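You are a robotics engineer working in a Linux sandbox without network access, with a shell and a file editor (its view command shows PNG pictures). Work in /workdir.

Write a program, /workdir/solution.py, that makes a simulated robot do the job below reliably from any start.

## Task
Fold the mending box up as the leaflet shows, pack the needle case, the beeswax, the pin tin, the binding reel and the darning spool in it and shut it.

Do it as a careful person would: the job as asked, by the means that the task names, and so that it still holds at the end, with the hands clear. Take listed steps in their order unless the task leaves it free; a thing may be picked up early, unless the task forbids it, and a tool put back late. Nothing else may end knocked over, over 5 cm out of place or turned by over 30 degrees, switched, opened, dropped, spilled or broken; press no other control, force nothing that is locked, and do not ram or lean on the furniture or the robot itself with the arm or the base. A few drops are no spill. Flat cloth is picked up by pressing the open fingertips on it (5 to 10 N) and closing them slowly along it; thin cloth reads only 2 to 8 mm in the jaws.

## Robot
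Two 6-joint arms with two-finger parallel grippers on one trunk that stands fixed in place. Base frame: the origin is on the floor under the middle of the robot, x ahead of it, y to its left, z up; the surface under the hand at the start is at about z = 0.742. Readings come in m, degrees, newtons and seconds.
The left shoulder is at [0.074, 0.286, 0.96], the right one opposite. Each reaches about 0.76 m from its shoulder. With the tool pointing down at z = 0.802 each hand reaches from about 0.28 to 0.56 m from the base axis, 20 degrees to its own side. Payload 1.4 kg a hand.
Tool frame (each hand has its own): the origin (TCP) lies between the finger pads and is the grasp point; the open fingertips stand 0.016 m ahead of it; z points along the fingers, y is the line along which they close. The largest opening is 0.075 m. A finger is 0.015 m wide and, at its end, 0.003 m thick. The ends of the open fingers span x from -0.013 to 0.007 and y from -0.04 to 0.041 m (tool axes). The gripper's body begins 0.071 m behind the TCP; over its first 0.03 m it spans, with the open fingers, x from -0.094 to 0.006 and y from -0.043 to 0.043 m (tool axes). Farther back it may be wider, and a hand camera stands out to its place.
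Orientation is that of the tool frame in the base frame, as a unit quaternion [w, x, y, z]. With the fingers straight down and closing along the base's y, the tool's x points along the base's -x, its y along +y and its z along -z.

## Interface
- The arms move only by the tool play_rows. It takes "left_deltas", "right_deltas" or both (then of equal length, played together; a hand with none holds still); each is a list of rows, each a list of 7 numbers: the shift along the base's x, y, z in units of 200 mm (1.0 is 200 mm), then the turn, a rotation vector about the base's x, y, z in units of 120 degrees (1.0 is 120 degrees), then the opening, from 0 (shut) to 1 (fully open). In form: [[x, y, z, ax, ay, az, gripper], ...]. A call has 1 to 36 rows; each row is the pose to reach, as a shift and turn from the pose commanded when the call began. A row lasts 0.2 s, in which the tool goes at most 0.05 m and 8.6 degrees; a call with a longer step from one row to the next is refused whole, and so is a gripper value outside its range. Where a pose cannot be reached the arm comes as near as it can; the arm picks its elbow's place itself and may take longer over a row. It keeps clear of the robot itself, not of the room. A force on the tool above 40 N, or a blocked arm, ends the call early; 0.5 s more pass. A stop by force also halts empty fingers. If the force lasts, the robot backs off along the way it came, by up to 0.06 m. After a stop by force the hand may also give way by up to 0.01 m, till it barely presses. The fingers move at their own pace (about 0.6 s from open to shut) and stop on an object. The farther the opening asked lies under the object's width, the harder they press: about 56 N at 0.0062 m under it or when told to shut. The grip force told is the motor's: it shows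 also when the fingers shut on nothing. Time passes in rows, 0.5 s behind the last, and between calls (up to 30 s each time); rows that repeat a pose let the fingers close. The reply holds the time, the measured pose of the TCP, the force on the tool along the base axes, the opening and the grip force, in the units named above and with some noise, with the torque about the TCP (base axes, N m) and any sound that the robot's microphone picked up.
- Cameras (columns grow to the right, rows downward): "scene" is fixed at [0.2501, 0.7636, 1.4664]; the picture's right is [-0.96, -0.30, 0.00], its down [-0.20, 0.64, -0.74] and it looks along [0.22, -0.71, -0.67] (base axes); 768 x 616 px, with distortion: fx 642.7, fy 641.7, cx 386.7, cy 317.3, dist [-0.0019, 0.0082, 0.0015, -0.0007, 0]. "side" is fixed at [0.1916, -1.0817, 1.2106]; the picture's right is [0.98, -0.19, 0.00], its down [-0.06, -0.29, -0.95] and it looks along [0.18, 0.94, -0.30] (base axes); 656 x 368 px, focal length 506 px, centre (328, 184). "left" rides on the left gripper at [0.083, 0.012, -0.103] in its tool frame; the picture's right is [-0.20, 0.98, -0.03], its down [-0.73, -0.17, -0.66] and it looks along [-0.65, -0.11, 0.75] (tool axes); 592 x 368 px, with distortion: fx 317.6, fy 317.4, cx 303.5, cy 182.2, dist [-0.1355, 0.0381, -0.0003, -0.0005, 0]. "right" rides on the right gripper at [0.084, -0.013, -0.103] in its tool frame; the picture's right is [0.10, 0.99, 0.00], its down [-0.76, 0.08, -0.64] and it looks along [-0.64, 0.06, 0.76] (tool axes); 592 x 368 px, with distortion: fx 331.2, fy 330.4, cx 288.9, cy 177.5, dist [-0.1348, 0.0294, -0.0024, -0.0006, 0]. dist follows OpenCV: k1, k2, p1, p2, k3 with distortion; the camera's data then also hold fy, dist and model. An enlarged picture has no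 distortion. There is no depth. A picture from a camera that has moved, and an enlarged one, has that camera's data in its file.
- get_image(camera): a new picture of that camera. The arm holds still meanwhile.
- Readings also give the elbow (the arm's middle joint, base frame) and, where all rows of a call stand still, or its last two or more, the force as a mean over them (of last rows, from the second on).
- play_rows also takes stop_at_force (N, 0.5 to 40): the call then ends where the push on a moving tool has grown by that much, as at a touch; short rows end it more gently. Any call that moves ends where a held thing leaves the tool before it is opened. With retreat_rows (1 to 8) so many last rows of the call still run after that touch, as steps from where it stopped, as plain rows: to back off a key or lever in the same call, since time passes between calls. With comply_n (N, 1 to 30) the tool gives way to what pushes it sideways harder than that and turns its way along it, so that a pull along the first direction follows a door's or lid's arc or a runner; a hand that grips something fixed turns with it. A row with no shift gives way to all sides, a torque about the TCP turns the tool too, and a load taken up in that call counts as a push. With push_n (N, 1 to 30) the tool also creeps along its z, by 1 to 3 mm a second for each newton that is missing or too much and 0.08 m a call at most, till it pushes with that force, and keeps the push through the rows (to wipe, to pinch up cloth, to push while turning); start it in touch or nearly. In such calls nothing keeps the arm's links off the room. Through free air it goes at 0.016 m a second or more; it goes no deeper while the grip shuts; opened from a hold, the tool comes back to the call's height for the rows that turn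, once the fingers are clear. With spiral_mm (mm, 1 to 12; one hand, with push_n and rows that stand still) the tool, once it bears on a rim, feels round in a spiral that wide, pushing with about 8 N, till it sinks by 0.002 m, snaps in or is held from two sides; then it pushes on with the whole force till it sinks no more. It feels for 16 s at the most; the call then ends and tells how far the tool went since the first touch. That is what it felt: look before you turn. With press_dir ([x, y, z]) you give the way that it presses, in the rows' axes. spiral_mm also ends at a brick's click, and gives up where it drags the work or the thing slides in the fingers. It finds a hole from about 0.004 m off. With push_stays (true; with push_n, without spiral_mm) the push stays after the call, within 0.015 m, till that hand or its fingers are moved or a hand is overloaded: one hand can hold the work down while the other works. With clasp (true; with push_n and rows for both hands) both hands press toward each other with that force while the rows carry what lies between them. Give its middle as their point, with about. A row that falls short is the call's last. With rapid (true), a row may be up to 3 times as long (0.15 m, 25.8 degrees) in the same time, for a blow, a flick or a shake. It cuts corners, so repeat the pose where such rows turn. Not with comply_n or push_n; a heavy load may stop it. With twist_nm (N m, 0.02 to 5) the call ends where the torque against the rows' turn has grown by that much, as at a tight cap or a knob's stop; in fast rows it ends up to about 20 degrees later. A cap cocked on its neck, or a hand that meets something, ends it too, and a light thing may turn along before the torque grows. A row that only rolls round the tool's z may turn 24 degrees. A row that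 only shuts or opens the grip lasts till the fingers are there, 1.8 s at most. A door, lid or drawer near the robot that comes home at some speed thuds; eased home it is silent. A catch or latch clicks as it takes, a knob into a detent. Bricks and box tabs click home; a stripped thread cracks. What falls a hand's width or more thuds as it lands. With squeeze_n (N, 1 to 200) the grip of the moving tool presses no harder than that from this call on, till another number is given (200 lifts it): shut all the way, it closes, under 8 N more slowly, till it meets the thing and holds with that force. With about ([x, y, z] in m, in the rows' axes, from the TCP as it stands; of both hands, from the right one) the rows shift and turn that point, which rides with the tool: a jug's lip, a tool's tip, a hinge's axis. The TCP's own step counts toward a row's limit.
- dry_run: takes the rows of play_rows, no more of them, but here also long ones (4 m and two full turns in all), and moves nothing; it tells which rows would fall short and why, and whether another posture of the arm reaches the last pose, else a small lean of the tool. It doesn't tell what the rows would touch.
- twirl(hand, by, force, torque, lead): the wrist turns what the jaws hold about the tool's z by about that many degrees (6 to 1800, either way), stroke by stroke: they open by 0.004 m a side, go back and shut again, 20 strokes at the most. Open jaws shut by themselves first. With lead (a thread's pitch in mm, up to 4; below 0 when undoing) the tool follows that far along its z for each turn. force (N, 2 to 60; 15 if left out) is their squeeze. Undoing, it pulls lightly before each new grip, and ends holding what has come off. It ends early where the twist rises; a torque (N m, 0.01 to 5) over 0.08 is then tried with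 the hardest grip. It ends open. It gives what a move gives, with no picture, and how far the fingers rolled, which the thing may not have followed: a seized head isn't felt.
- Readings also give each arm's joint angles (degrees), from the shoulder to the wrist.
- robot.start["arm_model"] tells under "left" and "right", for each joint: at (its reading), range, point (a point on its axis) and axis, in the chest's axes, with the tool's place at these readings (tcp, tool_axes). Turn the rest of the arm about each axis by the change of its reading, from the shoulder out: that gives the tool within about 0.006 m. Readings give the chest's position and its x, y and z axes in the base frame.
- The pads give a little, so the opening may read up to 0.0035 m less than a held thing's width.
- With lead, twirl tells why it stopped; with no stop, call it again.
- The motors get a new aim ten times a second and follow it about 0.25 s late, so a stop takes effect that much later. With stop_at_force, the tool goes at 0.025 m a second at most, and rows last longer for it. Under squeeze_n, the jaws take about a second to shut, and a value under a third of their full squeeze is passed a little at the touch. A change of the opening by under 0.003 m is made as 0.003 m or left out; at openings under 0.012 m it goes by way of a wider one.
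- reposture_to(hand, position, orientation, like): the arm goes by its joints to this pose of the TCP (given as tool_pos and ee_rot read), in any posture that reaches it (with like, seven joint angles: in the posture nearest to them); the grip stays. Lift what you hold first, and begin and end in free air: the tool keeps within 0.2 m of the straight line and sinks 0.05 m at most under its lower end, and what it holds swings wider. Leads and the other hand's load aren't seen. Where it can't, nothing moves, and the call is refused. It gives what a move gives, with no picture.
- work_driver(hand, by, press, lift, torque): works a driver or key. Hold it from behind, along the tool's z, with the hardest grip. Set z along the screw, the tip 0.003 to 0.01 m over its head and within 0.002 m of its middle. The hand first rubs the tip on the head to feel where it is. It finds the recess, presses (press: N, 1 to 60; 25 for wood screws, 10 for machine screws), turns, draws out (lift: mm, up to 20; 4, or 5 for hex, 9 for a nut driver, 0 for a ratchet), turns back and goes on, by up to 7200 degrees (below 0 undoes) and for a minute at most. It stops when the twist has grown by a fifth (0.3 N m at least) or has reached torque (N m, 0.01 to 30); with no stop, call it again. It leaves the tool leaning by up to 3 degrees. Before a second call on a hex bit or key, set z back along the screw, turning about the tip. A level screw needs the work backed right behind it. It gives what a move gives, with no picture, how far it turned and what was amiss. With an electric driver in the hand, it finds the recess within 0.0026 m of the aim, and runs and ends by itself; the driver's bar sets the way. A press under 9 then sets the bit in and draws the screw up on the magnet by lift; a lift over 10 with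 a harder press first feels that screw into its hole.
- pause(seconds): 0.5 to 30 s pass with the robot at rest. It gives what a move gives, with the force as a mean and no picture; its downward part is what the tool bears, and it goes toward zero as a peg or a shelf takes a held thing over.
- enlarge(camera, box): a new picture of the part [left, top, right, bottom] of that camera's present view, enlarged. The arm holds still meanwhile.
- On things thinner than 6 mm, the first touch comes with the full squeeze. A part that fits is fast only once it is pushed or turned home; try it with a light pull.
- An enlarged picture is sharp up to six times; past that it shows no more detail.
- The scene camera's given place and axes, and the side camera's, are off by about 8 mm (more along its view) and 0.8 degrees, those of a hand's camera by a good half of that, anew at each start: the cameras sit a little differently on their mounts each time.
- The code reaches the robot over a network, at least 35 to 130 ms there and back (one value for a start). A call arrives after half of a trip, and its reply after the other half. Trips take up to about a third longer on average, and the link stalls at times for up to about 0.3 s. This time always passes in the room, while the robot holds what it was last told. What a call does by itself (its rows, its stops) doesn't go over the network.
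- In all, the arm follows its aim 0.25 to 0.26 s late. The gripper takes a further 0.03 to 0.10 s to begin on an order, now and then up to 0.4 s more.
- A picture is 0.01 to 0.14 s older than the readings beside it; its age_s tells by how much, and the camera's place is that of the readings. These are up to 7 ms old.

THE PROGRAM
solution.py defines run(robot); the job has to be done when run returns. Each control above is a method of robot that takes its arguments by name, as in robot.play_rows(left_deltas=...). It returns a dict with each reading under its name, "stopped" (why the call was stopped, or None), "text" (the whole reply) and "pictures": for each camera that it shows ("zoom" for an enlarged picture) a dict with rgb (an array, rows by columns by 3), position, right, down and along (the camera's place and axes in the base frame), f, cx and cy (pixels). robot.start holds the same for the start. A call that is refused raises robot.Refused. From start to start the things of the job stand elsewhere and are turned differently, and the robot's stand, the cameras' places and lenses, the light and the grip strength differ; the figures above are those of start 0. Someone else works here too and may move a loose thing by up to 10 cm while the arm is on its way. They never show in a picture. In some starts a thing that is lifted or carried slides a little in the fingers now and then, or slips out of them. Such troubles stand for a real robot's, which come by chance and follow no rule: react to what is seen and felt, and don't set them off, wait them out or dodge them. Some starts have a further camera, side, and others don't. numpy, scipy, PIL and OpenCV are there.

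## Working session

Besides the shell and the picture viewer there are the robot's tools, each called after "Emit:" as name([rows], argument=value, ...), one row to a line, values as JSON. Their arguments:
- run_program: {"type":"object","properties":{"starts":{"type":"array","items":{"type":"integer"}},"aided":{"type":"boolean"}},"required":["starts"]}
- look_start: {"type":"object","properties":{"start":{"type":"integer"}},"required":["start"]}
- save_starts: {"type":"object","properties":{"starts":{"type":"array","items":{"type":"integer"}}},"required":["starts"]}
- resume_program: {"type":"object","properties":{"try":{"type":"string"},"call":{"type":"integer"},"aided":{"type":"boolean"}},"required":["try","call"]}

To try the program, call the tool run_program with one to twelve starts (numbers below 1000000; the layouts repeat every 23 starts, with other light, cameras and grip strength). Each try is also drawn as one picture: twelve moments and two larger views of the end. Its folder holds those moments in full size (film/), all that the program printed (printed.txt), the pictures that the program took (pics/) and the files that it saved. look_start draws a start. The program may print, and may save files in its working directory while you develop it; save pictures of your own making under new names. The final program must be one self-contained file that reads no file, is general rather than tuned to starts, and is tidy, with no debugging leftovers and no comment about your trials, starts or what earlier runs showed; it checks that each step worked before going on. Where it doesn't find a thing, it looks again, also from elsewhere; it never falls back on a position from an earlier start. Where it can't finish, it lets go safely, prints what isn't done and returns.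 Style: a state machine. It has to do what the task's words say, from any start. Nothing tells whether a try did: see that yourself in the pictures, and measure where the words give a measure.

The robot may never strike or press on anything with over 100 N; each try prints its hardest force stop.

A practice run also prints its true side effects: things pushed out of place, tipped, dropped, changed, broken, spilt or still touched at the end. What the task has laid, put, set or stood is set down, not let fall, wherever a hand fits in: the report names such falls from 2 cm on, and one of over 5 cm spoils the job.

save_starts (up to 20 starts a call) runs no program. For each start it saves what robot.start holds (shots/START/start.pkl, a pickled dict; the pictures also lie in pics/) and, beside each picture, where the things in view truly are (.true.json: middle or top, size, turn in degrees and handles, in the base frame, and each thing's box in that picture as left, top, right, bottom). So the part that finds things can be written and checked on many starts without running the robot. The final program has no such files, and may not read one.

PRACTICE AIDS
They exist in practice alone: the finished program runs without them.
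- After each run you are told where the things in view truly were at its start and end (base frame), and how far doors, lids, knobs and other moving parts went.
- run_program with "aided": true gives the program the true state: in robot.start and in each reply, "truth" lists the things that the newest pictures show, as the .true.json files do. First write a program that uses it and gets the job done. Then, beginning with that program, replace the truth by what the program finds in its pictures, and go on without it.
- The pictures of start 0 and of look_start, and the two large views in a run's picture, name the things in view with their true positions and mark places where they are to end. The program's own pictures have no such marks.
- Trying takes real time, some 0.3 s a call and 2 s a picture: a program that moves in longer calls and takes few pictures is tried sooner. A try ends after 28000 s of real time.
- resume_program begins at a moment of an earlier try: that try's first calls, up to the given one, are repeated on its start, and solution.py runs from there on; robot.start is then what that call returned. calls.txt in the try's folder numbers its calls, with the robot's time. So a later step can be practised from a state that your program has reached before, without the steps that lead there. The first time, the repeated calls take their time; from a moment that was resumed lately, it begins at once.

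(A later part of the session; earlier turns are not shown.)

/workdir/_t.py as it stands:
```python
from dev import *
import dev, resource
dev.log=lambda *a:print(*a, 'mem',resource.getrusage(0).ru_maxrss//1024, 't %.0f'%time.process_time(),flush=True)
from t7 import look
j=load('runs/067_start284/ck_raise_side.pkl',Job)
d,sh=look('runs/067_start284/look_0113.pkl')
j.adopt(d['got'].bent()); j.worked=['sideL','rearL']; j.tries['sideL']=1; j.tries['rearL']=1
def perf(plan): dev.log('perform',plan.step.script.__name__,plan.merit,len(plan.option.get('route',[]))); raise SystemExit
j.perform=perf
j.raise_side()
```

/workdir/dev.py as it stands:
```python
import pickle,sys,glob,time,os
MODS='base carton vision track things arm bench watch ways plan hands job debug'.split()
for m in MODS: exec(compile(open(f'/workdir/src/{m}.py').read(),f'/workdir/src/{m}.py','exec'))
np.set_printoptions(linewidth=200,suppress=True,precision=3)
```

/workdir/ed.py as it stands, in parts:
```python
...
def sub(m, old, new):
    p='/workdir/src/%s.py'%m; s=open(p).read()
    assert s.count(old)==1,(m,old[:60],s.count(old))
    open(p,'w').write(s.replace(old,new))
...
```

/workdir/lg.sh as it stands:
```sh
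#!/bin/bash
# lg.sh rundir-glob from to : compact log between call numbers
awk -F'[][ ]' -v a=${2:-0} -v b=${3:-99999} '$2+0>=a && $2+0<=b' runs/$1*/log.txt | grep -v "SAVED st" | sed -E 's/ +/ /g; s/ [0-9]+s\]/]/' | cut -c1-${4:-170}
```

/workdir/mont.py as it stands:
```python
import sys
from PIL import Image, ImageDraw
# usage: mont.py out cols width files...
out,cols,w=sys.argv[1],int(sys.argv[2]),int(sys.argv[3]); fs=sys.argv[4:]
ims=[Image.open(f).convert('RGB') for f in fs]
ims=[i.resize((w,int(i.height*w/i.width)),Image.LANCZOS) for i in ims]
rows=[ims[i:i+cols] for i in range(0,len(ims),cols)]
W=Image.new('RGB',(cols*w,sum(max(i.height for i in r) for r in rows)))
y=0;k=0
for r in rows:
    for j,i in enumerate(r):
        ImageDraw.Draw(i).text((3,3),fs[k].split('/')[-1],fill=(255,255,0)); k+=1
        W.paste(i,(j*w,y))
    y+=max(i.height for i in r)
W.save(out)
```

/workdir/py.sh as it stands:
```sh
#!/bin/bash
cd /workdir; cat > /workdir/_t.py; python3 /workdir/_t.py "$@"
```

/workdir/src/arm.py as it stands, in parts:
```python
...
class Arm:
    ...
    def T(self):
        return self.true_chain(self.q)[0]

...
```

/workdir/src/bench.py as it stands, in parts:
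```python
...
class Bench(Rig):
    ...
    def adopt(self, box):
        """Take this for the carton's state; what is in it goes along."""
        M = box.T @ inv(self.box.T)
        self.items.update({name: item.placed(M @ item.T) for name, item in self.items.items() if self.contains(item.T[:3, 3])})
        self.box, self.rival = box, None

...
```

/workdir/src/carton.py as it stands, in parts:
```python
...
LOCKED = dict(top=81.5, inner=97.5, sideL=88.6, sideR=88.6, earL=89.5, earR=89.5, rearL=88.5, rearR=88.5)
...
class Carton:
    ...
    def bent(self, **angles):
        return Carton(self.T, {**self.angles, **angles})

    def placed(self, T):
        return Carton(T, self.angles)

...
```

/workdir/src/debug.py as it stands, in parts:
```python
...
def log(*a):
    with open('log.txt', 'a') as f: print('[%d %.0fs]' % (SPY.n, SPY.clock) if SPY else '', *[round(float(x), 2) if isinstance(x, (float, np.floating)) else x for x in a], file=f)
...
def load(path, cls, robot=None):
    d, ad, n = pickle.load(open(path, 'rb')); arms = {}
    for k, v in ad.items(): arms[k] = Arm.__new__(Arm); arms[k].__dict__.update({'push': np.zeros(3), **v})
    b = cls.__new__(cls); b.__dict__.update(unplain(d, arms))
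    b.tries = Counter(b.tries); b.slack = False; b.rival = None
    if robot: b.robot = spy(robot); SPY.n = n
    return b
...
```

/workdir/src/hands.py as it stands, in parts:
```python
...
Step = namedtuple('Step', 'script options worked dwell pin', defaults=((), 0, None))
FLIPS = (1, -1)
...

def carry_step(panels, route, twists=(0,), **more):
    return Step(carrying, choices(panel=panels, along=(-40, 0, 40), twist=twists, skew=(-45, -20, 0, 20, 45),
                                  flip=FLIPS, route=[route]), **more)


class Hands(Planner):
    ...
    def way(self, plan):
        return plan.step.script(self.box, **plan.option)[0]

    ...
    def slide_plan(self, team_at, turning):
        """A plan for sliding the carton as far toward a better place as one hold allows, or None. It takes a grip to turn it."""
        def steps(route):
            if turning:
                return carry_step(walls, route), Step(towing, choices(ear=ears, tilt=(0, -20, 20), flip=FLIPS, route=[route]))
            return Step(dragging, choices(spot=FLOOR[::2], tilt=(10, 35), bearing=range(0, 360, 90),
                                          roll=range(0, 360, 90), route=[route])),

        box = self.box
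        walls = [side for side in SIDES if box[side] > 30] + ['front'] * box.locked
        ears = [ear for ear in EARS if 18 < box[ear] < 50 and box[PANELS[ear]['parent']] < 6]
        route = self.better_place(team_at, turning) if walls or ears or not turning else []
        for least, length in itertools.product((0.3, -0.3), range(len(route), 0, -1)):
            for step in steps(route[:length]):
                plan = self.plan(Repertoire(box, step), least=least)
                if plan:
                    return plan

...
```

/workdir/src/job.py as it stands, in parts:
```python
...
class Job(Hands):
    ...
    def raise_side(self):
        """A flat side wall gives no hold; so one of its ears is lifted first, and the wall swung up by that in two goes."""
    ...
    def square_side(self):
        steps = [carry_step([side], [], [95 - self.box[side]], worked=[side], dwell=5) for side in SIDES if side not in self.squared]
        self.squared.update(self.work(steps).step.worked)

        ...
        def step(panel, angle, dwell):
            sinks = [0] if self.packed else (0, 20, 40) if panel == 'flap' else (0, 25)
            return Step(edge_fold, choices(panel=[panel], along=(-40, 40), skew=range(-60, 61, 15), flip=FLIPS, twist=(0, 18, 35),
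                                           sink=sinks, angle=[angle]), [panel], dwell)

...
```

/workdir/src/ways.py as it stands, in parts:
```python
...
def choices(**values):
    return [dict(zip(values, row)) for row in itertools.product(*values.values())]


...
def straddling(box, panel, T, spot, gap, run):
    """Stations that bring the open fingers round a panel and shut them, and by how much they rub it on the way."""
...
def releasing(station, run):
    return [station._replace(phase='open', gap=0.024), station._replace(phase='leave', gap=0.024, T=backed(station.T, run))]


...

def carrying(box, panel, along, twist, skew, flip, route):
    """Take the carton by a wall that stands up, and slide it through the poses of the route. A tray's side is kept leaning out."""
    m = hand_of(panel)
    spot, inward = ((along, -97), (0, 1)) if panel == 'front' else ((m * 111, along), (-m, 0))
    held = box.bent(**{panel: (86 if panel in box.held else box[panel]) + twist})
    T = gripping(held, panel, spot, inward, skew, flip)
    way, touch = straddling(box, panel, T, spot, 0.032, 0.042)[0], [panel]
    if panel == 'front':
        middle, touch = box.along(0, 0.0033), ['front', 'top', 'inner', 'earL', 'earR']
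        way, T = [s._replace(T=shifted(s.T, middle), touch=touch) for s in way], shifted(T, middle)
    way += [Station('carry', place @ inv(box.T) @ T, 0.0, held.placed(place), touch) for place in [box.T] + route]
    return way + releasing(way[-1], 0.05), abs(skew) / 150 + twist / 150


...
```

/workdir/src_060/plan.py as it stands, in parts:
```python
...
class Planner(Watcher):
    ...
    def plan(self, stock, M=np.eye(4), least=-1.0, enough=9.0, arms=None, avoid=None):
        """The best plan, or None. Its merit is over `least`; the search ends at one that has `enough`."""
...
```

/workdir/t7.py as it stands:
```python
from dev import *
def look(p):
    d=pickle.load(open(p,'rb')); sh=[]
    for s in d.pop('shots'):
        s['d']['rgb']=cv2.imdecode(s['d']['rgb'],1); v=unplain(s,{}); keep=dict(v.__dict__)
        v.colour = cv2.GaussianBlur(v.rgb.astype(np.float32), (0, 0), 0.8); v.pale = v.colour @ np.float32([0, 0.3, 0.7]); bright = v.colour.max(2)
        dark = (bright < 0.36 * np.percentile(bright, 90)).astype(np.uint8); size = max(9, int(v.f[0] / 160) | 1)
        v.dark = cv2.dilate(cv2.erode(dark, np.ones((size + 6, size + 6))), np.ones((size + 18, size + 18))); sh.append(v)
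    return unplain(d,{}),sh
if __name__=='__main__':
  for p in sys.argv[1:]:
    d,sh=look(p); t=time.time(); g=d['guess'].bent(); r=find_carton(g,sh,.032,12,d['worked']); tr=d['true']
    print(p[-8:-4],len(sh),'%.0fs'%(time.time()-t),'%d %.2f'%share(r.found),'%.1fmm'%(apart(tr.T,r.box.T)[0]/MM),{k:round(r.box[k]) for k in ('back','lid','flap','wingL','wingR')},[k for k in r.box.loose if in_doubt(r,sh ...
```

View /workdir/runs/067_start283/film.png

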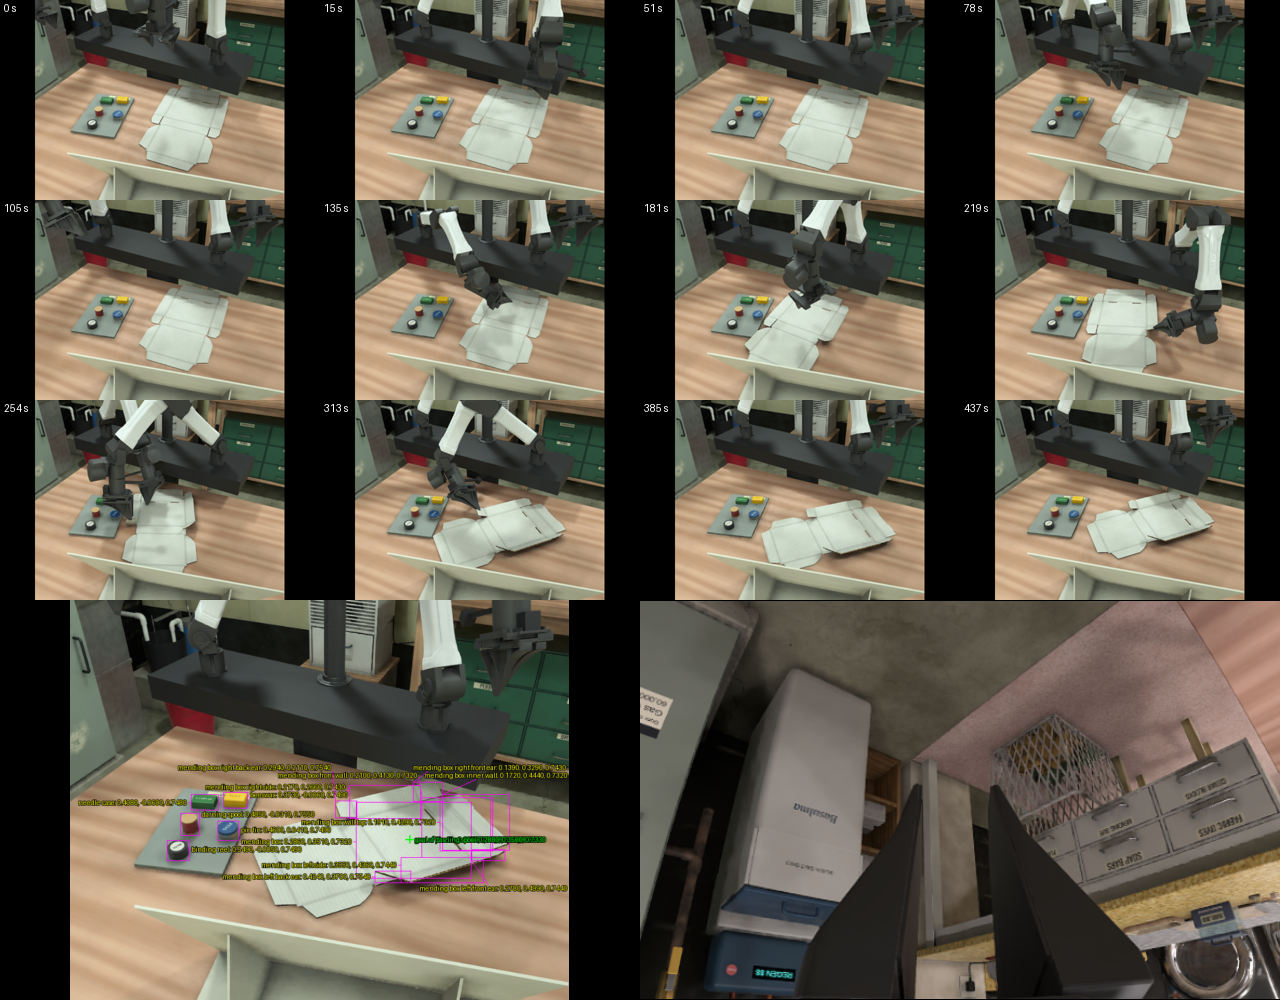

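```bash
cd /workdir; export OMP_NUM_THREADS=1; cat src/carton.py | sed -n 40,148p; cat src/bench.py
```

```text
SLOT = np.array([(32.2, -72.9), (32.2, -68.4), (68.6, -68.4), (68.6, -72.9)]) * MM
NAMES = list(PANELS)
SIDES, EARS, WINGS = ('sideL', 'sideR'), ('rearL', 'rearR', 'earL', 'earR'), ('wingL', 'wingR')
LOCKED = dict(top=81.5, inner=97.5, sideL=88.6, sideR=88.6, earL=89.5, earR=89.5, rearL=88.5, rearR=88.5)
TUCKED = dict(wingL=88.0, wingR=88.0, flap=85.0)
PARENT = np.array([NAMES.index(panel['parent'] or 'floor') for panel in PANELS.values()])


def edge_points(spacing=4 * MM):
    """Points along the cut edges and the hinges, their outward normals, their panel's number, and which are on a cut."""
    found = []
    loops = [(i, p['outline'], p['creases'], 1) for i, p in enumerate(PANELS.values())]
    for index, outline, creases, outward in loops + [(0, SLOT * (m, 1), (), -1) for m in (1, -1)]:
        sense = outward * np.sign(cv2.contourArea(outline.astype(np.float32), True))
        for k, (a, b) in enumerate(zip(outline, np.roll(outline, -1, 0))):
            length = np.linalg.norm(b - a)
            t = (b - a) / length
            out = sense * vec(t[1], -t[0], 0)
            hinge = index > 0 and out @ np.cross(PANELS[NAMES[index]]['axis'], UP) > 0.99
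            if (hinge or k not in creases) and length > 6 * MM:
                found += [[*(a + s * t), 0, *out, index, k not in creases]
                          for s in np.linspace(2.5 * MM, length - 2.5 * MM, int(length / spacing))]
    found = np.array(found)
    return found[:, :3], found[:, 3:6], found[:, 6].astype(int), found[:, 7] > 0


EDGE_AT, EDGE_OUT, EDGE_OF, IS_CUT = edge_points()


def within(polygon, P):
    a, b = polygon, np.roll(polygon, -1, 0)
    x, y = P[:, :1], P[:, 1:2]
    spans = (a[:, 1] > y) != (b[:, 1] > y)
    return (spans & (x < a[:, 0] + (y - a[:, 1]) * (b[:, 0] - a[:, 0]) / (b[:, 1] - a[:, 1] + 1e-12))).sum(1) % 2 == 1


class Carton:
    """The pose of the floor's middle, and each crease's angle in degrees."""

    def __init__(self, T, angles=None):
        self.T = T
        self.angles = dict.fromkeys(NAMES[1:], 0.0)
        self.angles.update(angles or {})
        frames = {'floor': T}
        for name in NAMES[1:]:
            p = PANELS[name]
            frames[name] = frames[p['parent']] @ turn_about(p['hinge'], p['axis'], self.angles[name] * DEG)
        self.frame = frames
        self.stack = np.array(list(frames.values()))
        self.locked = bool(self['front'] > 70)  # without its tabs in the floor, the front wall springs open
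        self.held = {name: angle for name, angle in LOCKED.items() if self.locked and (self['back'] > 20 or not name.startswith('rear'))}
        self.shut = self.locked and bool(self['back'] + self['lid'] > 176)  # without its flap tucked in, so does the lid
        self.held.update(TUCKED if self.shut else {})
        self.loose = [name for name in NAMES[1:] if name not in self.held]

    def __getitem__(self, name):
        return self.angles[name]

    def bent(self, **angles):
        return Carton(self.T, {**self.angles, **angles})

    def placed(self, T):
        return Carton(T, self.angles)

    def at(self, x, y, z=0.0, panel='floor'):
        return apply(self.frame[panel], vec(x, y, z) * MM)

    def along(self, x, y, z=0.0, panel='floor'):
        return self.frame[panel][:3, :3] @ vec(x, y, z)

    def carry(self, index, flat):
        """Where flat points on the numbered panels are."""
        F = self.stack[index]
        return np.einsum('nij,nj->ni', F[:, :3, :3], flat) + F[:, :3, 3]

    def outline(self):
        return self.carry(EDGE_OF, EDGE_AT)

    def hides(self, eye, P, own):
        """Which points lie behind another panel than their own."""
        hidden = np.zeros(len(P), bool)
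        for i, panel in enumerate(PANELS.values()):
            back = inv(self.stack[i])
            e, Q = apply(back, eye), apply(back, P)
            face = np.sign(e[2]) * THICK / 2
            k = np.where(((Q[:, 2] - face) * np.sign(e[2]) < -0.6 * MM) & (own != i))[0]
            if len(k):
                for level in (face, np.clip(Q[k, 2], -THICK / 2, THICK / 2)):
                    hidden[k] |= within(panel['outline'], Q[k] + (e - Q[k]) * ((level - Q[k, 2]) / (e[2] - Q[k, 2]))[:, None])
        return hidden


def box_distance(P, low, high):
    return np.linalg.norm(np.maximum(np.maximum(np.subtract(low, P), P - high), 0), axis=-1)


def ball_gap(A, B):
    """The least room between each set of balls in A and the one set B."""
    return ((cdist(A.reshape(-1, 4)[:, :3], B[:, :3]) - B[:, 3]).min(1).reshape(A.shape[:-1]) - A[..., 3]).min(-1)


def panel_gaps(frames, balls):
    """The room between each ball and each panel, as [..., ball, panel]."""
    gaps = []
    for i, panel in enumerate(PANELS.values()):
        F = frames[..., i, :3, :]
        local = (balls[..., :3] - F[..., None, :, 3]) @ F[..., :3]
        gaps.append(box_distance(local, [*panel['outline'].min(0), -THICK / 2], [*panel['outline'].max(0), THICK / 2]) - balls[..., 3])
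    return np.stack(gaps, -1)


# ---------------------------------------------------------------------------------------------
# The bench: what is known about the surroundings, and safe travel through them
# ---------------------------------------------------------------------------------------------

PARKING = [vec(swing, -28, 114, 70, 90, 0) * DEG for swing in (-45, -62, -25, -80, 0, 22)]


class Bench(Rig):
    def __init__(self, robot):
        super().__init__(robot)
        self.random = np.random.default_rng(1)
        self.fixed = {name: View(pic) for name, pic in robot.start['pictures'].items() if name in ('scene', 'side')}
        self.lenses = {arm.side: robot.start['pictures'][arm.side] for arm in self.arms}
        for arm in self.arms:
            arm.parking = sorted(PARKING, key=lambda q: self.hidden_by(arm.balls(q, OPEN)))
        self.table = 0.742
        self.box, self.ground = None, Ground()
        self.rival = None  # another state that the carton may be in, while that is being found out
        self.white, self.items = {}, {}
        self.mind()

    def contains(self, point):
        return (np.abs(apply(inv(self.box.T), point)[:2]) < vec(HALF_W, HALF_D) * MM).all()

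    def loose_items(self):
        return [item for item in self.items.values() if not self.contains(item.T[:3, 3])]

    def mind(self, but=None):
        """Keep clear of all items outside the carton but the named one."""
        self.things = np.vstack([vec(9, 9, 9, 0)] + [item.balls for item in self.loose_items() if item.name != but])

    def adopt(self, box):
        """Take this for the carton's state; what is in it goes along."""
        M = box.T @ inv(self.box.T)
        self.items.update({name: item.placed(M @ item.T) for name, item in self.items.items() if self.contains(item.T[:3, 3])})
        self.box, self.rival = box, None

    def hidden_by(self, balls):
        """How much of the space in front of the robot the balls hide from the scene camera, in steps of 2 percent."""
        P = np.mgrid[0.2:0.65:0.03, -0.3:0.5:0.03, 0.75:0.86:0.1].reshape(3, -1).T
        return round(50 * behind(balls, P, self.fixed['scene'].T[:3, 3]).mean())

    def own_room(self, arm, B):
        """The least room between an arm's balls and the robot's trunk or its own shoulder. A pose that is only commanded needs it too."""
        shelf = box_distance(B[..., :3] - arm.errors[8:11], (-0.3, -0.5, 0), (0.16, 0.5, 0.865))
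        trunk = np.minimum(shelf, np.hypot(B[..., 0] + 0.02, B[..., 1]) - 0.06) - B[..., 3]
        hand, shoulder = B[..., LINKS:, :], B[..., :4, :] + vec(0, 0, -0.04, 0.012) * np.eye(4)[:, :1]
        own = np.linalg.norm(hand[..., None, :3] - shoulder[..., None, :, :3], axis=-1) - hand[..., 3:] - shoulder[..., None, :, 3]
        return np.minimum(trunk[..., 3:].min(-1), own.min((-1, -2)))

    def room(self, arm, B):
        """The same, with the things that stand about."""
        height = B[..., 2] - self.table
        about = np.minimum(np.maximum(lookup(self.ground.tall, B), height - TALL),
                           np.maximum(lookup(self.ground.board, B), height - BOARD) + 0.025) - B[..., 3]
        low = height - B[..., 3] < 0.08
        about[low] = np.minimum(about[low], ball_gap(B[low][:, None], self.things) + 0.014)
        return np.minimum(self.own_room(arm, B), about.min(-1))

    def clearances(self, arm, Q, gap):
        """For each posture, the arm's room from what stands about, from the other arm, the table and the carton."""
        other = self.other(arm)
        others = np.vstack([other.balls(q, other.gap) for q in (other.q, other.goal + other.lean(other.goal, other.push))])
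        B = np.concatenate([arm.balls(Q, gap), arm.balls(Q, arm.gap)[:, LINKS:LINKS + FINGERS]], 1)
        card = np.min([np.ones(len(Q))] + [panel_gaps(box.stack, B).min((1, 2)) for box in (self.box, self.rival) if box], 0)
        return np.stack([self.room(arm, B), ball_gap(B, others), (B[..., 2] - B[..., 3]).min(-1) - self.table, card], 1)

    def travel(self, arm, q, gap=None, margin=0.025):
        """Take an arm to joint readings q, round everything in its way."""
        gap = arm.gap if gap is None else gap
        ends = np.array([arm.goal, q])
        least = np.minimum(self.clearances(arm, ends, gap) - 2 * MM, margin)

        def passable(a, b):
            P = np.linspace(a, b, int(np.abs(b - a) @ vec(0.55, 0.55, 0.4, 0.22, 0.2, 0.13) / 0.015) + 2)
            needed = np.minimum(margin, least + 0.06 * np.abs(P[:, None] - ends).max(2, keepdims=True)).min(1)
            return all((self.clearances(arm, P[k], gap) >= needed[k]).all() for k in (slice(1, None, 8), slice(None)))

        def raised(p, height, back=0):
            return np.clip(arm.reach(shifted(backed(arm.true_chain(p)[0], back), UP * height)), arm.low, arm.high)

        def routes():
            yield [q]
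            for height in (0.04, 0.09, 0.15):
                yield [raised(arm.goal, height), raised(q, height), q]
                ups = [raised(p, *self.random.uniform(-0.03, 0.12, 2)) for p in (arm.goal, q)]
                via = np.mean(ups, 0) + self.random.uniform() * (PARKING[0] - np.mean(ups, 0)) * (0, 1, 1, 0, 0, 0)
                via = np.clip(via + self.random.normal(size=6) * (5 + tries / 10) * DEG, arm.low, arm.high)
                yield [[via, q], [ups[0], via, ups[1], q], [via, ups[1], q], [ups[0], via, q]][tries % 4]

        route = next((route for route in routes() if all(passable(a, b) for a, b in zip([arm.goal] + route, route))), None)
        if route is None:
            raise Stuck('no free way for the %s arm' % arm.side)
        self.play({arm: [(p, gap, np.zeros(3)) for p in route]}, 0.22, 40)
        if np.greater(apart(arm.T, arm.aim), (0.008, 2 * DEG)).any():
            log('   astray', arm.side, np.divide(apart(arm.T, arm.aim), (MM, DEG)), arm.bias / MM)  #D
            self.take(self.robot.pause(seconds=0.5))
            arm.restart()
            self.play({arm: [(q, gap, np.zeros(3))]})

    def park(self, *arms, clear_of=()):
        """Stand the arms aside where they hide least, clear of each other and of these sets of balls."""
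        for arm in arms + arms[:-1]:
            other = self.other(arm)
            balls = np.vstack([other.balls(other.goal, other.gap), *clear_of])
            q = max(arm.parking, key=lambda q: min(ball_gap(arm.balls(q, OPEN), balls), 0.06))
            if np.abs(arm.goal - q).max() > DEG:
                self.travel(arm, q)

    def vantage(self, arm, point, distance, bearing=None):
        """A posture from which the hand's camera looks down on the point, if wished from this bearing; or None."""
        Q = self.random.uniform(vec(-30, -20, 35, -30, 40, -112), vec(85, 80, 140, 84, 140, 112), (40000, 6)) * DEG
        C = arm.camera(Q)
        toward = point - C[:, :3, 3]
        far = np.linalg.norm(toward, axis=1)
        toward /= far[:, None]
        wish = -UP if bearing is None else -unit(UP + 0.7 * level_axes(bearing)[0])
        cost = 3 * np.abs(np.log(far / distance)) + 2 * np.linalg.norm(toward - wish, axis=1) + 0.4 * np.abs(Q - arm.goal).max(1)
        centred = np.where((toward * C[:, :3, 2]).sum(1) > 0.97)[0]
        Q = Q[centred[np.argsort(cost[centred])[:150]]]
        Q = Q[self.clearances(arm, Q, OPEN).min(1) > 0.035] if len(Q) else Q
        return Q[0] if len(Q) else None
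```

View /workdir/runs/067_start283/ground.png

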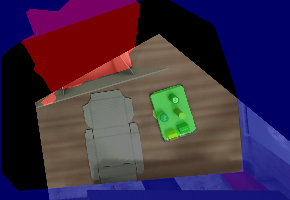

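```bash
cd /workdir; export OMP_NUM_THREADS=1; ls runs/067_start283/ck*; timeout 560 ./py.sh <<'EOF'
from dev import *
import dev, resource
dev.log=lambda *a:print(*a, 't %.0f'%time.process_time(),flush=True)
orig=dev.carry_step
dev.carry_step=lambda panels,route,twists=(0,20,35),**m: orig(panels,route,twists,**m)
for ck in ('stuck210','stuck232','stuck240'):
    j=load('runs/067_start283/ck_%s.pkl'%ck,Job); print(ck,j.setbacks)
    def perf(plan):
        dev.log('  perform',plan.step.script.__name__,plan.arm.side,{k:v for k,v in plan.option.items() if k!='route'},plan.merit,len(plan.option.get('route',[])))
        if 'route' in plan.option: j.adopt(j.box.placed(plan.option['route'][-1]))
        else: raise KeyError
    j.perform=perf
    try: j.raise_side()
    except (KeyError,Stuck) as e: print(repr(e))
EOF
```

```text
runs/067_start283/ck_clear_hands.pkl
runs/067_start283/ck_raise_side.pkl
runs/067_start283/ck_stuck210.pkl
runs/067_start283/ck_stuck212.pkl
runs/067_start283/ck_stuck232.pkl
runs/067_start283/ck_stuck234.pkl
runs/067_start283/ck_stuck236.pkl
runs/067_start283/ck_stuck238.pkl
runs/067_start283/ck_stuck240.pkl
stuck210 0
place [   0.3      0.32  -110.234] 0.5835646552793673 4.254538462000815 0.021622776601683796 t 2
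  perform carrying right {'panel': 'sideR', 'along': 40, 'twist': 35, 'skew': 20, 'flip': -1} 0.6333333333333333 2 t 2
  perform side_fold left {'ear': 'rearR', 'twist': 12, 'skew': -5, 'flip': 1, 'angle': 152, 'backward': 12} 0.885 0 t 3
KeyError()
stuck232 2
place [   0.28     0.34  -106.846] 0.6242530423350514 5.049797177663233 0.017142733639514365 t 5
  perform carrying left {'panel': 'sideL', 'along': 0, 'twist': 35, 'skew': 20, 'flip': -1} 0.5687493493649171 2 t 5
  perform side_fold left {'ear': 'rearR', 'twist': 24, 'skew': -5, 'flip': 1, 'angle': 152, 'backward': 12} 0.7828404878796149 0 t 6
KeyError()
stuck240 6
place [   0.28     0.34  -106.845] 0.6242647336816955 5.049017754553626 0.017145277946278834 t 8
  perform carrying left {'panel': 'sideL', 'along': 0, 'twist': 35, 'skew': 20, 'flip': -1} 0.43241536598443586 2 t 8
  perform side_fold left {'ear': 'rearR', 'twist': 0, 'skew': -5, 'flip': 1, 'angle': 152, 'backward': 12} 0.8918556730215654 0 t 9
KeyError()
```

```bash
cd /workdir; export OMP_NUM_THREADS=1; cat ed.py; cat src/r.py src/k.py; cat build.sh; ./py.sh <<'EOF'
from ed import *
sub('ways','''def carrying(box, panel, along, twist, skew, flip, route):
    """Take the carton by a wall that stands up, and slide it through the poses of the route. A tray's side is kept leaning out."""''',
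'''def carrying(box, panel, along, angle, skew, flip, route):
    """Hold a raised wall at this angle or more, and slide the carton through the poses of the route. A tray's side is kept leaning out."""''')
sub('ways','''(86 if panel in box.held else box[panel]) + twist})''','''86 if panel in box.held else max(box[panel], angle)})''')
sub('ways','''    way, touch = straddling(box, panel, T, spot, 0.032, 0.042)[0], [panel]''','''    (way, rub), touch = straddling(box, panel, T, spot, 0.032, 0.042), [panel]''')
sub('ways','''abs(skew) / 150 + twist / 150''','''rub / 0.005 + (abs(skew) + max(angle - box[panel], 0)) / 150''')
sub('hands','''def carry_step(panels, route, twists=(0,), **more):
    return Step(carrying, choices(panel=panels, along=(-40, 0, 40), twist=twists,''','''def carry_step(panels, route, angles=(0,), **more):
    return Step(carrying, choices(panel=panels, along=(-40, 0, 40), angle=angles,''')
sub('hands','''                return carry_step(walls, route), Step(towing, choices(ear=ears, tilt=(0, -20, 20), flip=FLIPS, route=[route]))''',
'''                return (carry_step(walls, route, [0] + [angle for angle in (50, 66) if any(box[wall] < angle for wall in walls)]),
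                        Step(towing, choices(ear=ears, tilt=(0, -20, 20), flip=FLIPS, route=[route])))''')
sub('hands','box[side] > 30]','box[side] > 25]')
sub('job','[95 - self.box[side]]','[95]')
EOF
grep -n "twist" src/*.py mock.py dry.py | grep -v side_fold | head; timeout 560 ./py.sh <<'EOF'
from dev import *
import dev, resource
dev.log=lambda *a:print(*a, 't %.0f'%time.process_time(),flush=True)
for ck in ('stuck210','stuck232','stuck240'):
    j=load('runs/067_start283/ck_%s.pkl'%ck,Job); print(ck,j.setbacks)
    def perf(plan):
        dev.log('  perform',plan.step.script.__name__,plan.arm.side,{k:v for k,v in plan.option.items() if k!='route'},plan.merit,len(plan.option.get('route',[])))
        if 'route' in plan.option: j.adopt(j.box.placed(plan.option['route'][-1]))
        else: raise KeyError
    j.perform=perf
    try: j.raise_side()
    except (KeyError,Stuck) as e: print(repr(e))
b=j.box
for s in (26,31,40,85):
  bb=b.bent(sideL=s)
  print(s,[[round(carrying(bb,'sideL',0,a,sk,1,[])[1],2) for sk in (-45,-20,0,20,45)] for a in (0,50,66,95)])
bb=b.bent(front=89.4,**LOCKED)
print([[round(carrying(bb,p,al,0,sk,1,[])[1],2) for sk in (-45,-20,0,20,45)] for p in ('sideL','front') for al in (0,40)])
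EOF
```

```text
"""tiny patch helpers"""
def sub(m, old, new):
    p='/workdir/src/%s.py'%m; s=open(p).read()
    assert s.count(old)==1,(m,old[:60],s.count(old))
    open(p,'w').write(s.replace(old,new))
def between(m, a, b, new):
    p='/workdir/src/%s.py'%m; s=open(p).read()
    i=s.index(a); j=s.index(b,i) if b else len(s)
    open(p,'w').write(s[:i]+new+s[j:])

def run(robot):
    load(CK, Job, robot).run()
CK='/workdir/runs/044_start95/ck_lock_front.pkl'
#!/bin/bash
# dev build; extra modules (e.g. r) are appended
cd /workdir/src; cat $(for m in base carton vision track things arm bench watch ways plan hands job debug "$@"; do echo $m.py; done) > ../solution.py; python3 -m py_compile ../solution.py
src/job.py:127:                options = choices(ear=[ear], twist=(0, 12, 24, 36), skew=range(-50, 71, 15), flip=FLIPS, angle=[angle], backward=[backward])
src/job.py:168:            return Step(edge_fold, choices(panel=[panel], along=(-40, 40), skew=range(-60, 61, 15), flip=FLIPS, twist=(0, 18, 35),
src/ways.py:102:    start, rest = box[side] + twist, resting(angle) + 5
src/ways.py:107:    return way + releasing(way[-1], 0.05), rub / 0.005 + abs(skew - 10) / 200 + twist / 300
src/ways.py:243:def edge_fold(box, panel, along, skew, flip, twist, sink, angle):
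src/ways.py:252:    way = straddling(box, panel, held('bend', box[panel] + twist, 0).T, spot, 0.034, 0.035)[0]
src/ways.py:253:    way += [held('bend', *both) for both in np.linspace((box[panel] + twist, 0), (angle, sink), 6)]
src/ways.py:255:    return way + releasing(way[-1], 0.045), abs(skew) / 250 + sink / 250 + twist / 300
stuck210 0
place [   0.3      0.32  -110.234] 0.5835646552793673 4.254538462000815 0.021622776601683796 t 2
  perform carrying right {'panel': 'sideR', 'along': 40, 'angle': 66, 'skew': 20, 'flip': -1} 0.6297601625606004 2 t 2
  perform side_fold left {'ear': 'rearR', 'twist': 12, 'skew': -5, 'flip': 1, 'angle': 152, 'backward': 12} 0.885 0 t 2
KeyError()
stuck232 2
place [   0.28     0.34  -106.846] 0.6242530423350514 5.049797177663233 0.017142733639514365 t 5
  perform carrying left {'panel': 'sideL', 'along': -40, 'angle': 66, 'skew': 0, 'flip': 1} 0.3126229104238373 2 t 5
  perform side_fold left {'ear': 'rearR', 'twist': 24, 'skew': -5, 'flip': 1, 'angle': 152, 'backward': 12} 0.7828404878796149 0 t 6
KeyError()
stuck240 6
place [   0.28     0.34  -106.845] 0.6242647336816955 5.049017754553626 0.017145277946278834 t 8
  perform carrying left {'panel': 'sideL', 'along': -40, 'angle': 66, 'skew': 0, 'flip': 1} 0.3792098184706293 2 t 8
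  perform side_fold left {'ear': 'rearR', 'twist': 0, 'skew': -5, 'flip': 1, 'angle': 152, 'backward': 12} 0.8918556730215654 0 t 9
KeyError()
26 [[np.float64(0.3), np.float64(0.13), np.float64(0.0), np.float64(0.13), np.float64(0.3)], [np.float64(0.46), np.float64(0.29), np.float64(0.16), np.float64(0.29), np.float64(0.46)], [np.float64(0.57), np.float64(0.4), np.float64(0.27), np.float64(0.4), np.float64(0.57)], [np.float64(2.89), np.float64(1.62), np.float64(1.24), np.float64(1.65), np.float64(2.85)]]
31 [[np.float64(0.3), np.float64(0.13), np.float64(0.0), np.float64(0.13), np.float64(0.3)], [np.float64(0.43), np.float64(0.26), np.float64(0.13), np.float64(0.26), np.float64(0.43)], [np.float64(0.53), np.float64(0.37), np.float64(0.23), np.float64(0.37), np.float64(0.53)], [np.float64(2.01), np.float64(1.26), np.float64(0.89), np.float64(1.34), np.float64(2.03)]]
40 [[np.float64(0.3), np.float64(0.13), np.float64(0.0), np.float64(0.13), np.float64(0.3)], [np.float64(0.37), np.float64(0.2), np.float64(0.07), np.float64(0.2), np.float64(0.37)], [np.float64(0.47), np.float64(0.31), np.float64(0.17), np.float64(0.31), np.float64(0.47)], [np.float64(0.9), np.float64(0.61), np.float64(0.37), np.float64(0.68), np.float64(0.92)]]
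85 [[np.float64(0.3), np.float64(0.13), np.float64(0.0), np.float64(0.13), np.float64(0.3)], [np.float64(0.3), np.float64(0.13), np.float64(0.0), np.float64(0.13), np.float64(0.3)], [np.float64(0.3), np.float64(0.13), np.float64(0.0), np.float64(0.13), np.float64(0.3)], [np.float64(0.37), np.float64(0.2), np.float64(0.07), np.float64(0.2), np.float64(0.37)]]
[[np.float64(0.3), np.float64(0.13), np.float64(0.0), np.float64(0.13), np.float64(0.3)], [np.float64(0.3), np.float64(0.13), np.float64(0.0), np.float64(0.13), np.float64(0.3)], [np.float64(0.3), np.float64(0.13), np.float64(0.0), np.float64(0.13), np.float64(0.3)], [np.float64(0.3), np.float64(0.13), np.float64(0.0), np.float64(0.13), np.float64(0.3)]]
```

```bash
cd /workdir; export OMP_NUM_THREADS=1; ./py.sh <<'EOF'
from ed import *
sub('ways','''    return way + releasing(way[-1], 0.05), rub / 0.005 + (abs(skew) + max(angle - box[panel], 0)) / 150''',
'''    way += releasing(way[-1]._replace(box=box.placed(way[-1].box.T)), 0.05)
    return way, rub / 0.005 + (abs(skew) + max(angle - box[panel], 0)) / 150''')
EOF
cat > src/k.py <<'EOF'
CK='/workdir/runs/067_start283/ck_stuck210.pkl'
_states=Job.states
Job.states=lambda self:_states(self)[:3]
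EOF
./build.sh k r; sed -n 208,212p runs/067_start283/calls.txt
```

```text
208 376.2 s play_rows
209 376.3 s enlarge
210 376.5 s enlarge
211 380.0 s enlarge
212 380.2 s enlarge
```

Emit:
resume_program(try="067_start283", call=210, aided=true)

```text
start 283: the program ran to its end; ended at 520 s after 75 calls; force stops 0; side effects: none; picture: runs/068_start283/film.png
truly, at the start (base frame, m): mending box middle [0.267, 0.282, 0.731], turned -81.0 degrees; needle case middle [0.397, -0.044, 0.748], turned -69.0 degrees; mending box inside top [0.268, 0.282, 0.733], turned -81.0 degrees; beeswax middle [0.364, 0.012, 0.749], turned 110.0 degrees; pin tin middle [0.454, 0.055, 0.749], turned -2.0 degrees; binding reel middle [0.54, 0.003, 0.749], turned -17.0 degrees; darning spool middle [0.476, -0.018, 0.755], turned -37.0 degrees; mending box right side middle [0.284, 0.17, 0.731], turned to 0.0 degrees (shut 90.0, open 0.0); mending box right back ear middle [0.381, 0.186, 0.731], turned to 0.0 degrees (shut 90.0, open 0.0); mending box right front ear middle [0.185, 0.155, 0.731], turned to -0.0 degrees (shut 90.0, open 0.0); mending box back wall middle [0.364, 0.297, 0.731], turned to 0.0 degrees (shut 90.0, open 0.0); mending box front wall middle [0.17, 0.267, 0.731], turned to -0.0 degrees (shut 90.0, open 0.0); mending box wall top middle [0.145, 0.263, 0.731], turned to -0.0 degrees (shut 90.0, open 0.0); mending box right lid wing middle [0.474, 0.21, 0.731], turned to 0.0 degrees (shut 90.0, open 0.0); mending box inner wall middle [0.121, 0.259, 0.731], turned to -0.0 degrees (shut 90.0, open 0.0); mending box lid middle [0.456, 0.311, 0.731], turned to 0.0 degrees (shut 90.0, open 0.0)
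truly, at the end (base frame, m): mending box middle [0.32, 0.411, 0.732], turned -163.0 degrees; needle case middle [0.408, -0.06, 0.748], turned -67.0 degrees; mending box inside top [0.32, 0.409, 0.733], turned -163.0 degrees; beeswax middle [0.373, -0.006, 0.749], turned 113.0 degrees; pin tin middle [0.46, 0.041, 0.749], turned 1.0 degrees; binding reel middle [0.549, -0.005, 0.749], turned -14.0 degrees; darning spool middle [0.485, -0.031, 0.755], turned -34.0 degrees; mending box right front ear middle [0.197, 0.478, 0.752], turned to -7.6 degrees (shut 90.0, open 0.0); mending box right side middle [0.23, 0.384, 0.753], turned to 82.6 degrees (shut 90.0, open 0.0); mending box right back ear middle [0.259, 0.291, 0.753], turned to 4.2 degrees (shut 90.0, open 0.0); mending box front wall middle [0.291, 0.505, 0.732], turned to 0.1 degrees (shut 90.0, open 0.0); mending box wall top middle [0.284, 0.529, 0.732], turned to 1.0 degrees (shut 90.0, open 0.0); mending box inner wall middle [0.277, 0.552, 0.732], turned to 0.0 degrees (shut 90.0, open 0.0); mending box left front ear middle [0.382, 0.534, 0.753], turned to -4.7 degrees (shut 90.0, open 0.0); mending box left side middle [0.409, 0.438, 0.753], turned to 85.5 degrees (shut 90.0, open 0.0); mending box back wall middle [0.348, 0.317, 0.732], turned to -0.2 degrees (shut 90.0, open 0.0)
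truly, parts that move: mending box right side turns from 90 (shut) to 0 (open) degrees: 0 at the start, -0.1 to 144.6 on the way, 82.6 at the end; mending box right back ear turns from 90 (shut) to 0 (open) degrees: 0 at the start, -16.4 to 67.8 on the way, 4.2 at the end; mending box right front ear turns from 90 (shut) to 0 (open) degrees: -0 at the start, -7.6 to 0.7 on the way, -7.6 at the end; mending box back wall turns from 90 (shut) to 0 (open) degrees: 0 at the start, -0.5 to 3.8 on the way, -0.2 at the end; mending box front wall turns from 90 (shut) to 0 (open) degrees: -0 at the start, -0.5 to 0.9 on the way, 0.1 at the end; mending box wall top turns from 90 (shut) to 0 (open) degrees: -0 at the start, -0.3 to 1 on the way, 1 at the end; mending box right lid wing turns from 90 (shut) to 0 (open) degrees: 0 at the start, 0 to 1.4 on the way, 1.3 at the end; mending box inner wall turns from 90 (shut) to 0 (open) degrees: -0 at the start, -0.2 to -0 on the way, 0 at the end
The box is folded, packed and shut.
```

```bash
cd /workdir; ./lg.sh 068_start283 0 999 200; ./lg.sh 067_start280 770 999 200 | grep -v "    \. " | head -70
```

```text
[210] place [ 0.3 0.32 -110.23] 0.58 4.25 0.02
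[210] == carrying right panel=sideR along=40 angle=66 skew=20 flip=-1 0.63
[214] glance 896 0.93 ERR 0.9mm 0.6 
[222] . grip err [-14.84 -1.26 15.53] F 0.0 w 2.2 sideR=61/30
[228] survey (0.307 0.340 -110) 717 0.89 ERR 0.5mm 0.1 
[228] == side_fold left ear=rearR twist=0 skew=-5 flip=1 angle=152 backward=12 0.4
[232] glance 871 0.89 ERR 0.8mm 0.1 
[240] . grip err [-1.76 2.26 1.17] F 0.0 w 2.2 
[242] . bend err [-2.99 3.03 15.56] F 0.0 w 2.9 rearR=-13/-12 sideR=143/152
[249] survey (0.306 0.341 -110) sideR=86 rearR=4 702 0.89 ERR 0.8mm 0.1 
[249] place [ 0.3 0.4 -162.7] 0.54 10.6 0.03
[249] == carrying left panel=sideR along=40 angle=0 skew=0 flip=1 1.0
[253] glance 873 0.91 ERR 0.7mm 0.1 
[260] . grip err [0.08 0.39 1.63] F 0.0 w 2.2 
[266] survey (0.302 0.399 -162) 796 0.93 ERR 0.5mm 0.0 
[266] == side_fold left ear=rearL twist=36 skew=25 flip=-1 angle=152 backward=12 0.8
[270] glance 857 0.93 ERR 0.9mm 0.0 
[275] . grip err [ 6.34 -5.84 2.2 ] F 0.0 w 2.2 rearL=36/30 sideL=67/34
[277] . bend err [ 2.4 -6.66 7.19] F 0.0 w 3.2 rearL=-11/-12 sideL=143/152
[284] survey (0.299 0.404 -163) sideL=85 rearL=3 856 0.93 ERR 0.6mm 0.0 
[285] END | TRUE [0.32, 0.411, 0.732] -163.0 0 back=-0.2 earL=-4.7 earR=-7.6 front=0.1 rearR=4.2 sideL=85.5 sideR=82.6 top=1
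[777] . grip err [-2.55 -1.7 5.9 ] F 0.0 w 3.9 wingR=29/0
[779] . bend err [-3.13 0.42 1.75] F 0.0 w 3.4 wingR=95/100
[785] survey (0.300 0.438 -72) wingR=44 714 0.82 ERR 1.6mm 0.2 
[785] == edge_fold left panel=wingR along=-40 skew=-15 flip=1 twist=0 sink=25 angle=150 0.84
[789] glance 827 0.80 ERR 1.2mm 0.2 
[794] . grip err [-0.19 0.93 -0.02] F 0.0 w 2.1 
[796] . bend err [-0.57 -0.36 -0.41] F 0.0 w 2.1 wingR=149/150
[803] survey (0.300 0.438 -72) wingR=92 707 0.81 ERR 1.4mm 0.3 
[803] SAVED pack_items
[805] item needle case 1/1.2 t0 [ 0.04 -8.11 -2.29]
[805] item binding reel 1/1.4 t2 [0.25 5.15 0.38]
[805] item darning spool 2/1.3 t0 [-74.42 70.89 -2.9 ]
[805] == pack binding reel left yaw=195 tilt=0 play=18 yaw=0 tilt=0 slot=(0, 2) turn=0 0.96 1.0
[807] item binding reel 1/0.5 t2 [ 1.86 -1.44 -1.25]
[816] grip 34.3 [37.1 37.1 19.53]
[820] glance 651 0.81 ERR 1.5mm 0.3 
[830] item needle case 1/1.2 t0 [-0.13 -8.12 -2.21]
[830] item darning spool 2/1.2 t0 [-74.42 71.8 -2.46]
[830] == pack pin tin left yaw=135 tilt=0 play=18 yaw=0 tilt=0 slot=(-46, -27) turn=0 0.96 1.0
[841] grip 35.6 [37.39 37.39 20.66]
[845] glance 615 0.79 ERR 1.8mm 0.3 
[855] item needle case 1/1.2 t0 [ 0.06 -7.81 -2.18]
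[855] item darning spool 2/1.2 t0 [-74.41 71.69 -2.42]
[855] == pack darning spool left yaw=90 tilt=0 play=18 yaw=0 tilt=0 slot=(46, -27) turn=0 0.45 1.0
[857] item darning spool None [0. 0. 0.]
[859] item darning spool 2/1.2 t0 [-74.37 71.44 -2.84]
[864] grip 26.8 [29.44 29.44 29.44]
[868] glance 697 0.81 ERR 2.0mm 0.3 
[879] item beeswax None [0. 0. 0.]
[881] item beeswax None [0. 0. 0.]
[883] item beeswax None [0. 0. 0.]
[886] == pack needle case left yaw=0 tilt=0 play=18 yaw=0 tilt=0 slot=(-46, 31) turn=30 0.97 0.9
[897] grip 29.1 [49.04 29.42 17.65]
[901] glance 607 0.81 ERR 2.3mm 0.3 
[909] == pack beeswax left yaw=0 tilt=0 play=18 yaw=0 tilt=0 slot=(46, 31) turn=0 0.73 1.0
[918] grip 26.8 [43.61 27.62 19.87]
[922] glance 641 0.80 ERR 2.6mm 0.1 
[932] item binding reel 1/0.7 t2 [-0.66 -1.53 -1.34]
[932] item darning spool None [0. 0. 0.]
[935] item darning spool 1/1.4 t1 [ -6.18 512.21 -3.51]
[937] survey (0.300 0.441 -72) 706 0.81 ERR 1.6mm 0.1 
[937] SAVED shut_lid
[937] place [ 0.38 0.36 -161.85] 0.48 14.93 0.12
[937] == carrying left panel=sideL along=40 twist=0 skew=0 flip=-1 1.0
[941] glance 747 0.82 ERR 2.3mm 0.1 
[949] . grip err [-1.06 -1.82 -0.23] F 0.0 w 2.1 
[955] survey (0.381 0.360 -161) 748 0.82 ERR 0.9mm 0.1 
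[955] == steadying left depth=8 skew=0 flip=-1 0.89
[959] glance 599 0.87 ERR 1.3mm 0.1 
[965] == lid_push right x=0 tilt=52 bearing=120 roll=-30 0.8
[969] glance 503 0.90 ERR 1.2mm 0.1 
[973] . raise err [ -2.34 -11.63 14.68] F 1.8 w 0.0 lid=3/8
[975] . raise err [-3.1 2.91 0.39] F 0.0 w 0.0 lid=4/15
[977] . raise err [-2.28 -0.92 0.76] F 0.6 w 0.0 lid=7/20
[979] . raise err [-2.52 1.49 1.66] F 0.4 w 0.0 lid=12/28
[981] . lower err [ 2.81 -1.91 -2.09] F 2.5 w 0.0 lid=26/32
[983] . lower err [ 3.92 -3.11 -2.3 ] F 3.2 w 0.0 back=91/90 lid=37/34
[985] . lower err [-1.05 -0.94 1.72] F 2.5 w 0.0 back=91/90 lid=41/42
[987] . lower err [-0.2 1.7 -2.02] F 2.8 w 0.0 back=91/90 lid=50/50
[989] . lower err [-0.65 2.02 -1.2 ] F 2.7 w 0.0 back=91/90 lid=58/58
[993] lowered 296 0.89 ERR 1.8mm 0.0 
[993] == tucking left x=0 skew=0 flip=-1 1.0
[997] glance 489 0.79 ERR 2.2mm 0.0 
```

```bash
cd /workdir; export OMP_NUM_THREADS=1; ./py.sh <<'EOF'
from t7 import *
ims=[]
for c in (805,857,859,932,935):
    d,sh=look('runs/067_start280/item_%04d.pkl'%c)
    for i,s in enumerate(sh):
        cv2.imwrite('/tmp/i_%d_%d.png'%(c,i),s.rgb[...,::-1]); print(c,i,s.rgb.shape,s.white,s.T[:3,3])
EOF
python3 mont.py /tmp/m.png 3 560 /tmp/i_805_0.png /tmp/i_805_1.png /tmp/i_857_0.png /tmp/i_932_0.png /tmp/i_935_0.png /tmp/i_935_1.png
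```

```text
805 0 (614, 768, 3) [187.058 179.068 182.715] [0.457 0.972 1.315]
805 1 (368, 656, 3) [210.865 184.232 180.349] [0.169 1.718 1.46 ]
857 0 (368, 592, 3) [200.918 202.654 196.057] [0.283 0.064 0.928]
859 0 (614, 768, 3) [187.058 179.068 182.715] [0.457 0.972 1.315]
859 1 (368, 656, 3) [210.865 184.232 180.349] [0.169 1.718 1.46 ]
932 0 (368, 592, 3) [200.918 202.654 196.057] [0.281 0.425 0.973]
935 0 (614, 768, 3) [187.058 179.068 182.715] [0.457 0.972 1.315]
935 1 (368, 656, 3) [210.865 184.232 180.349] [0.169 1.718 1.46 ]
```

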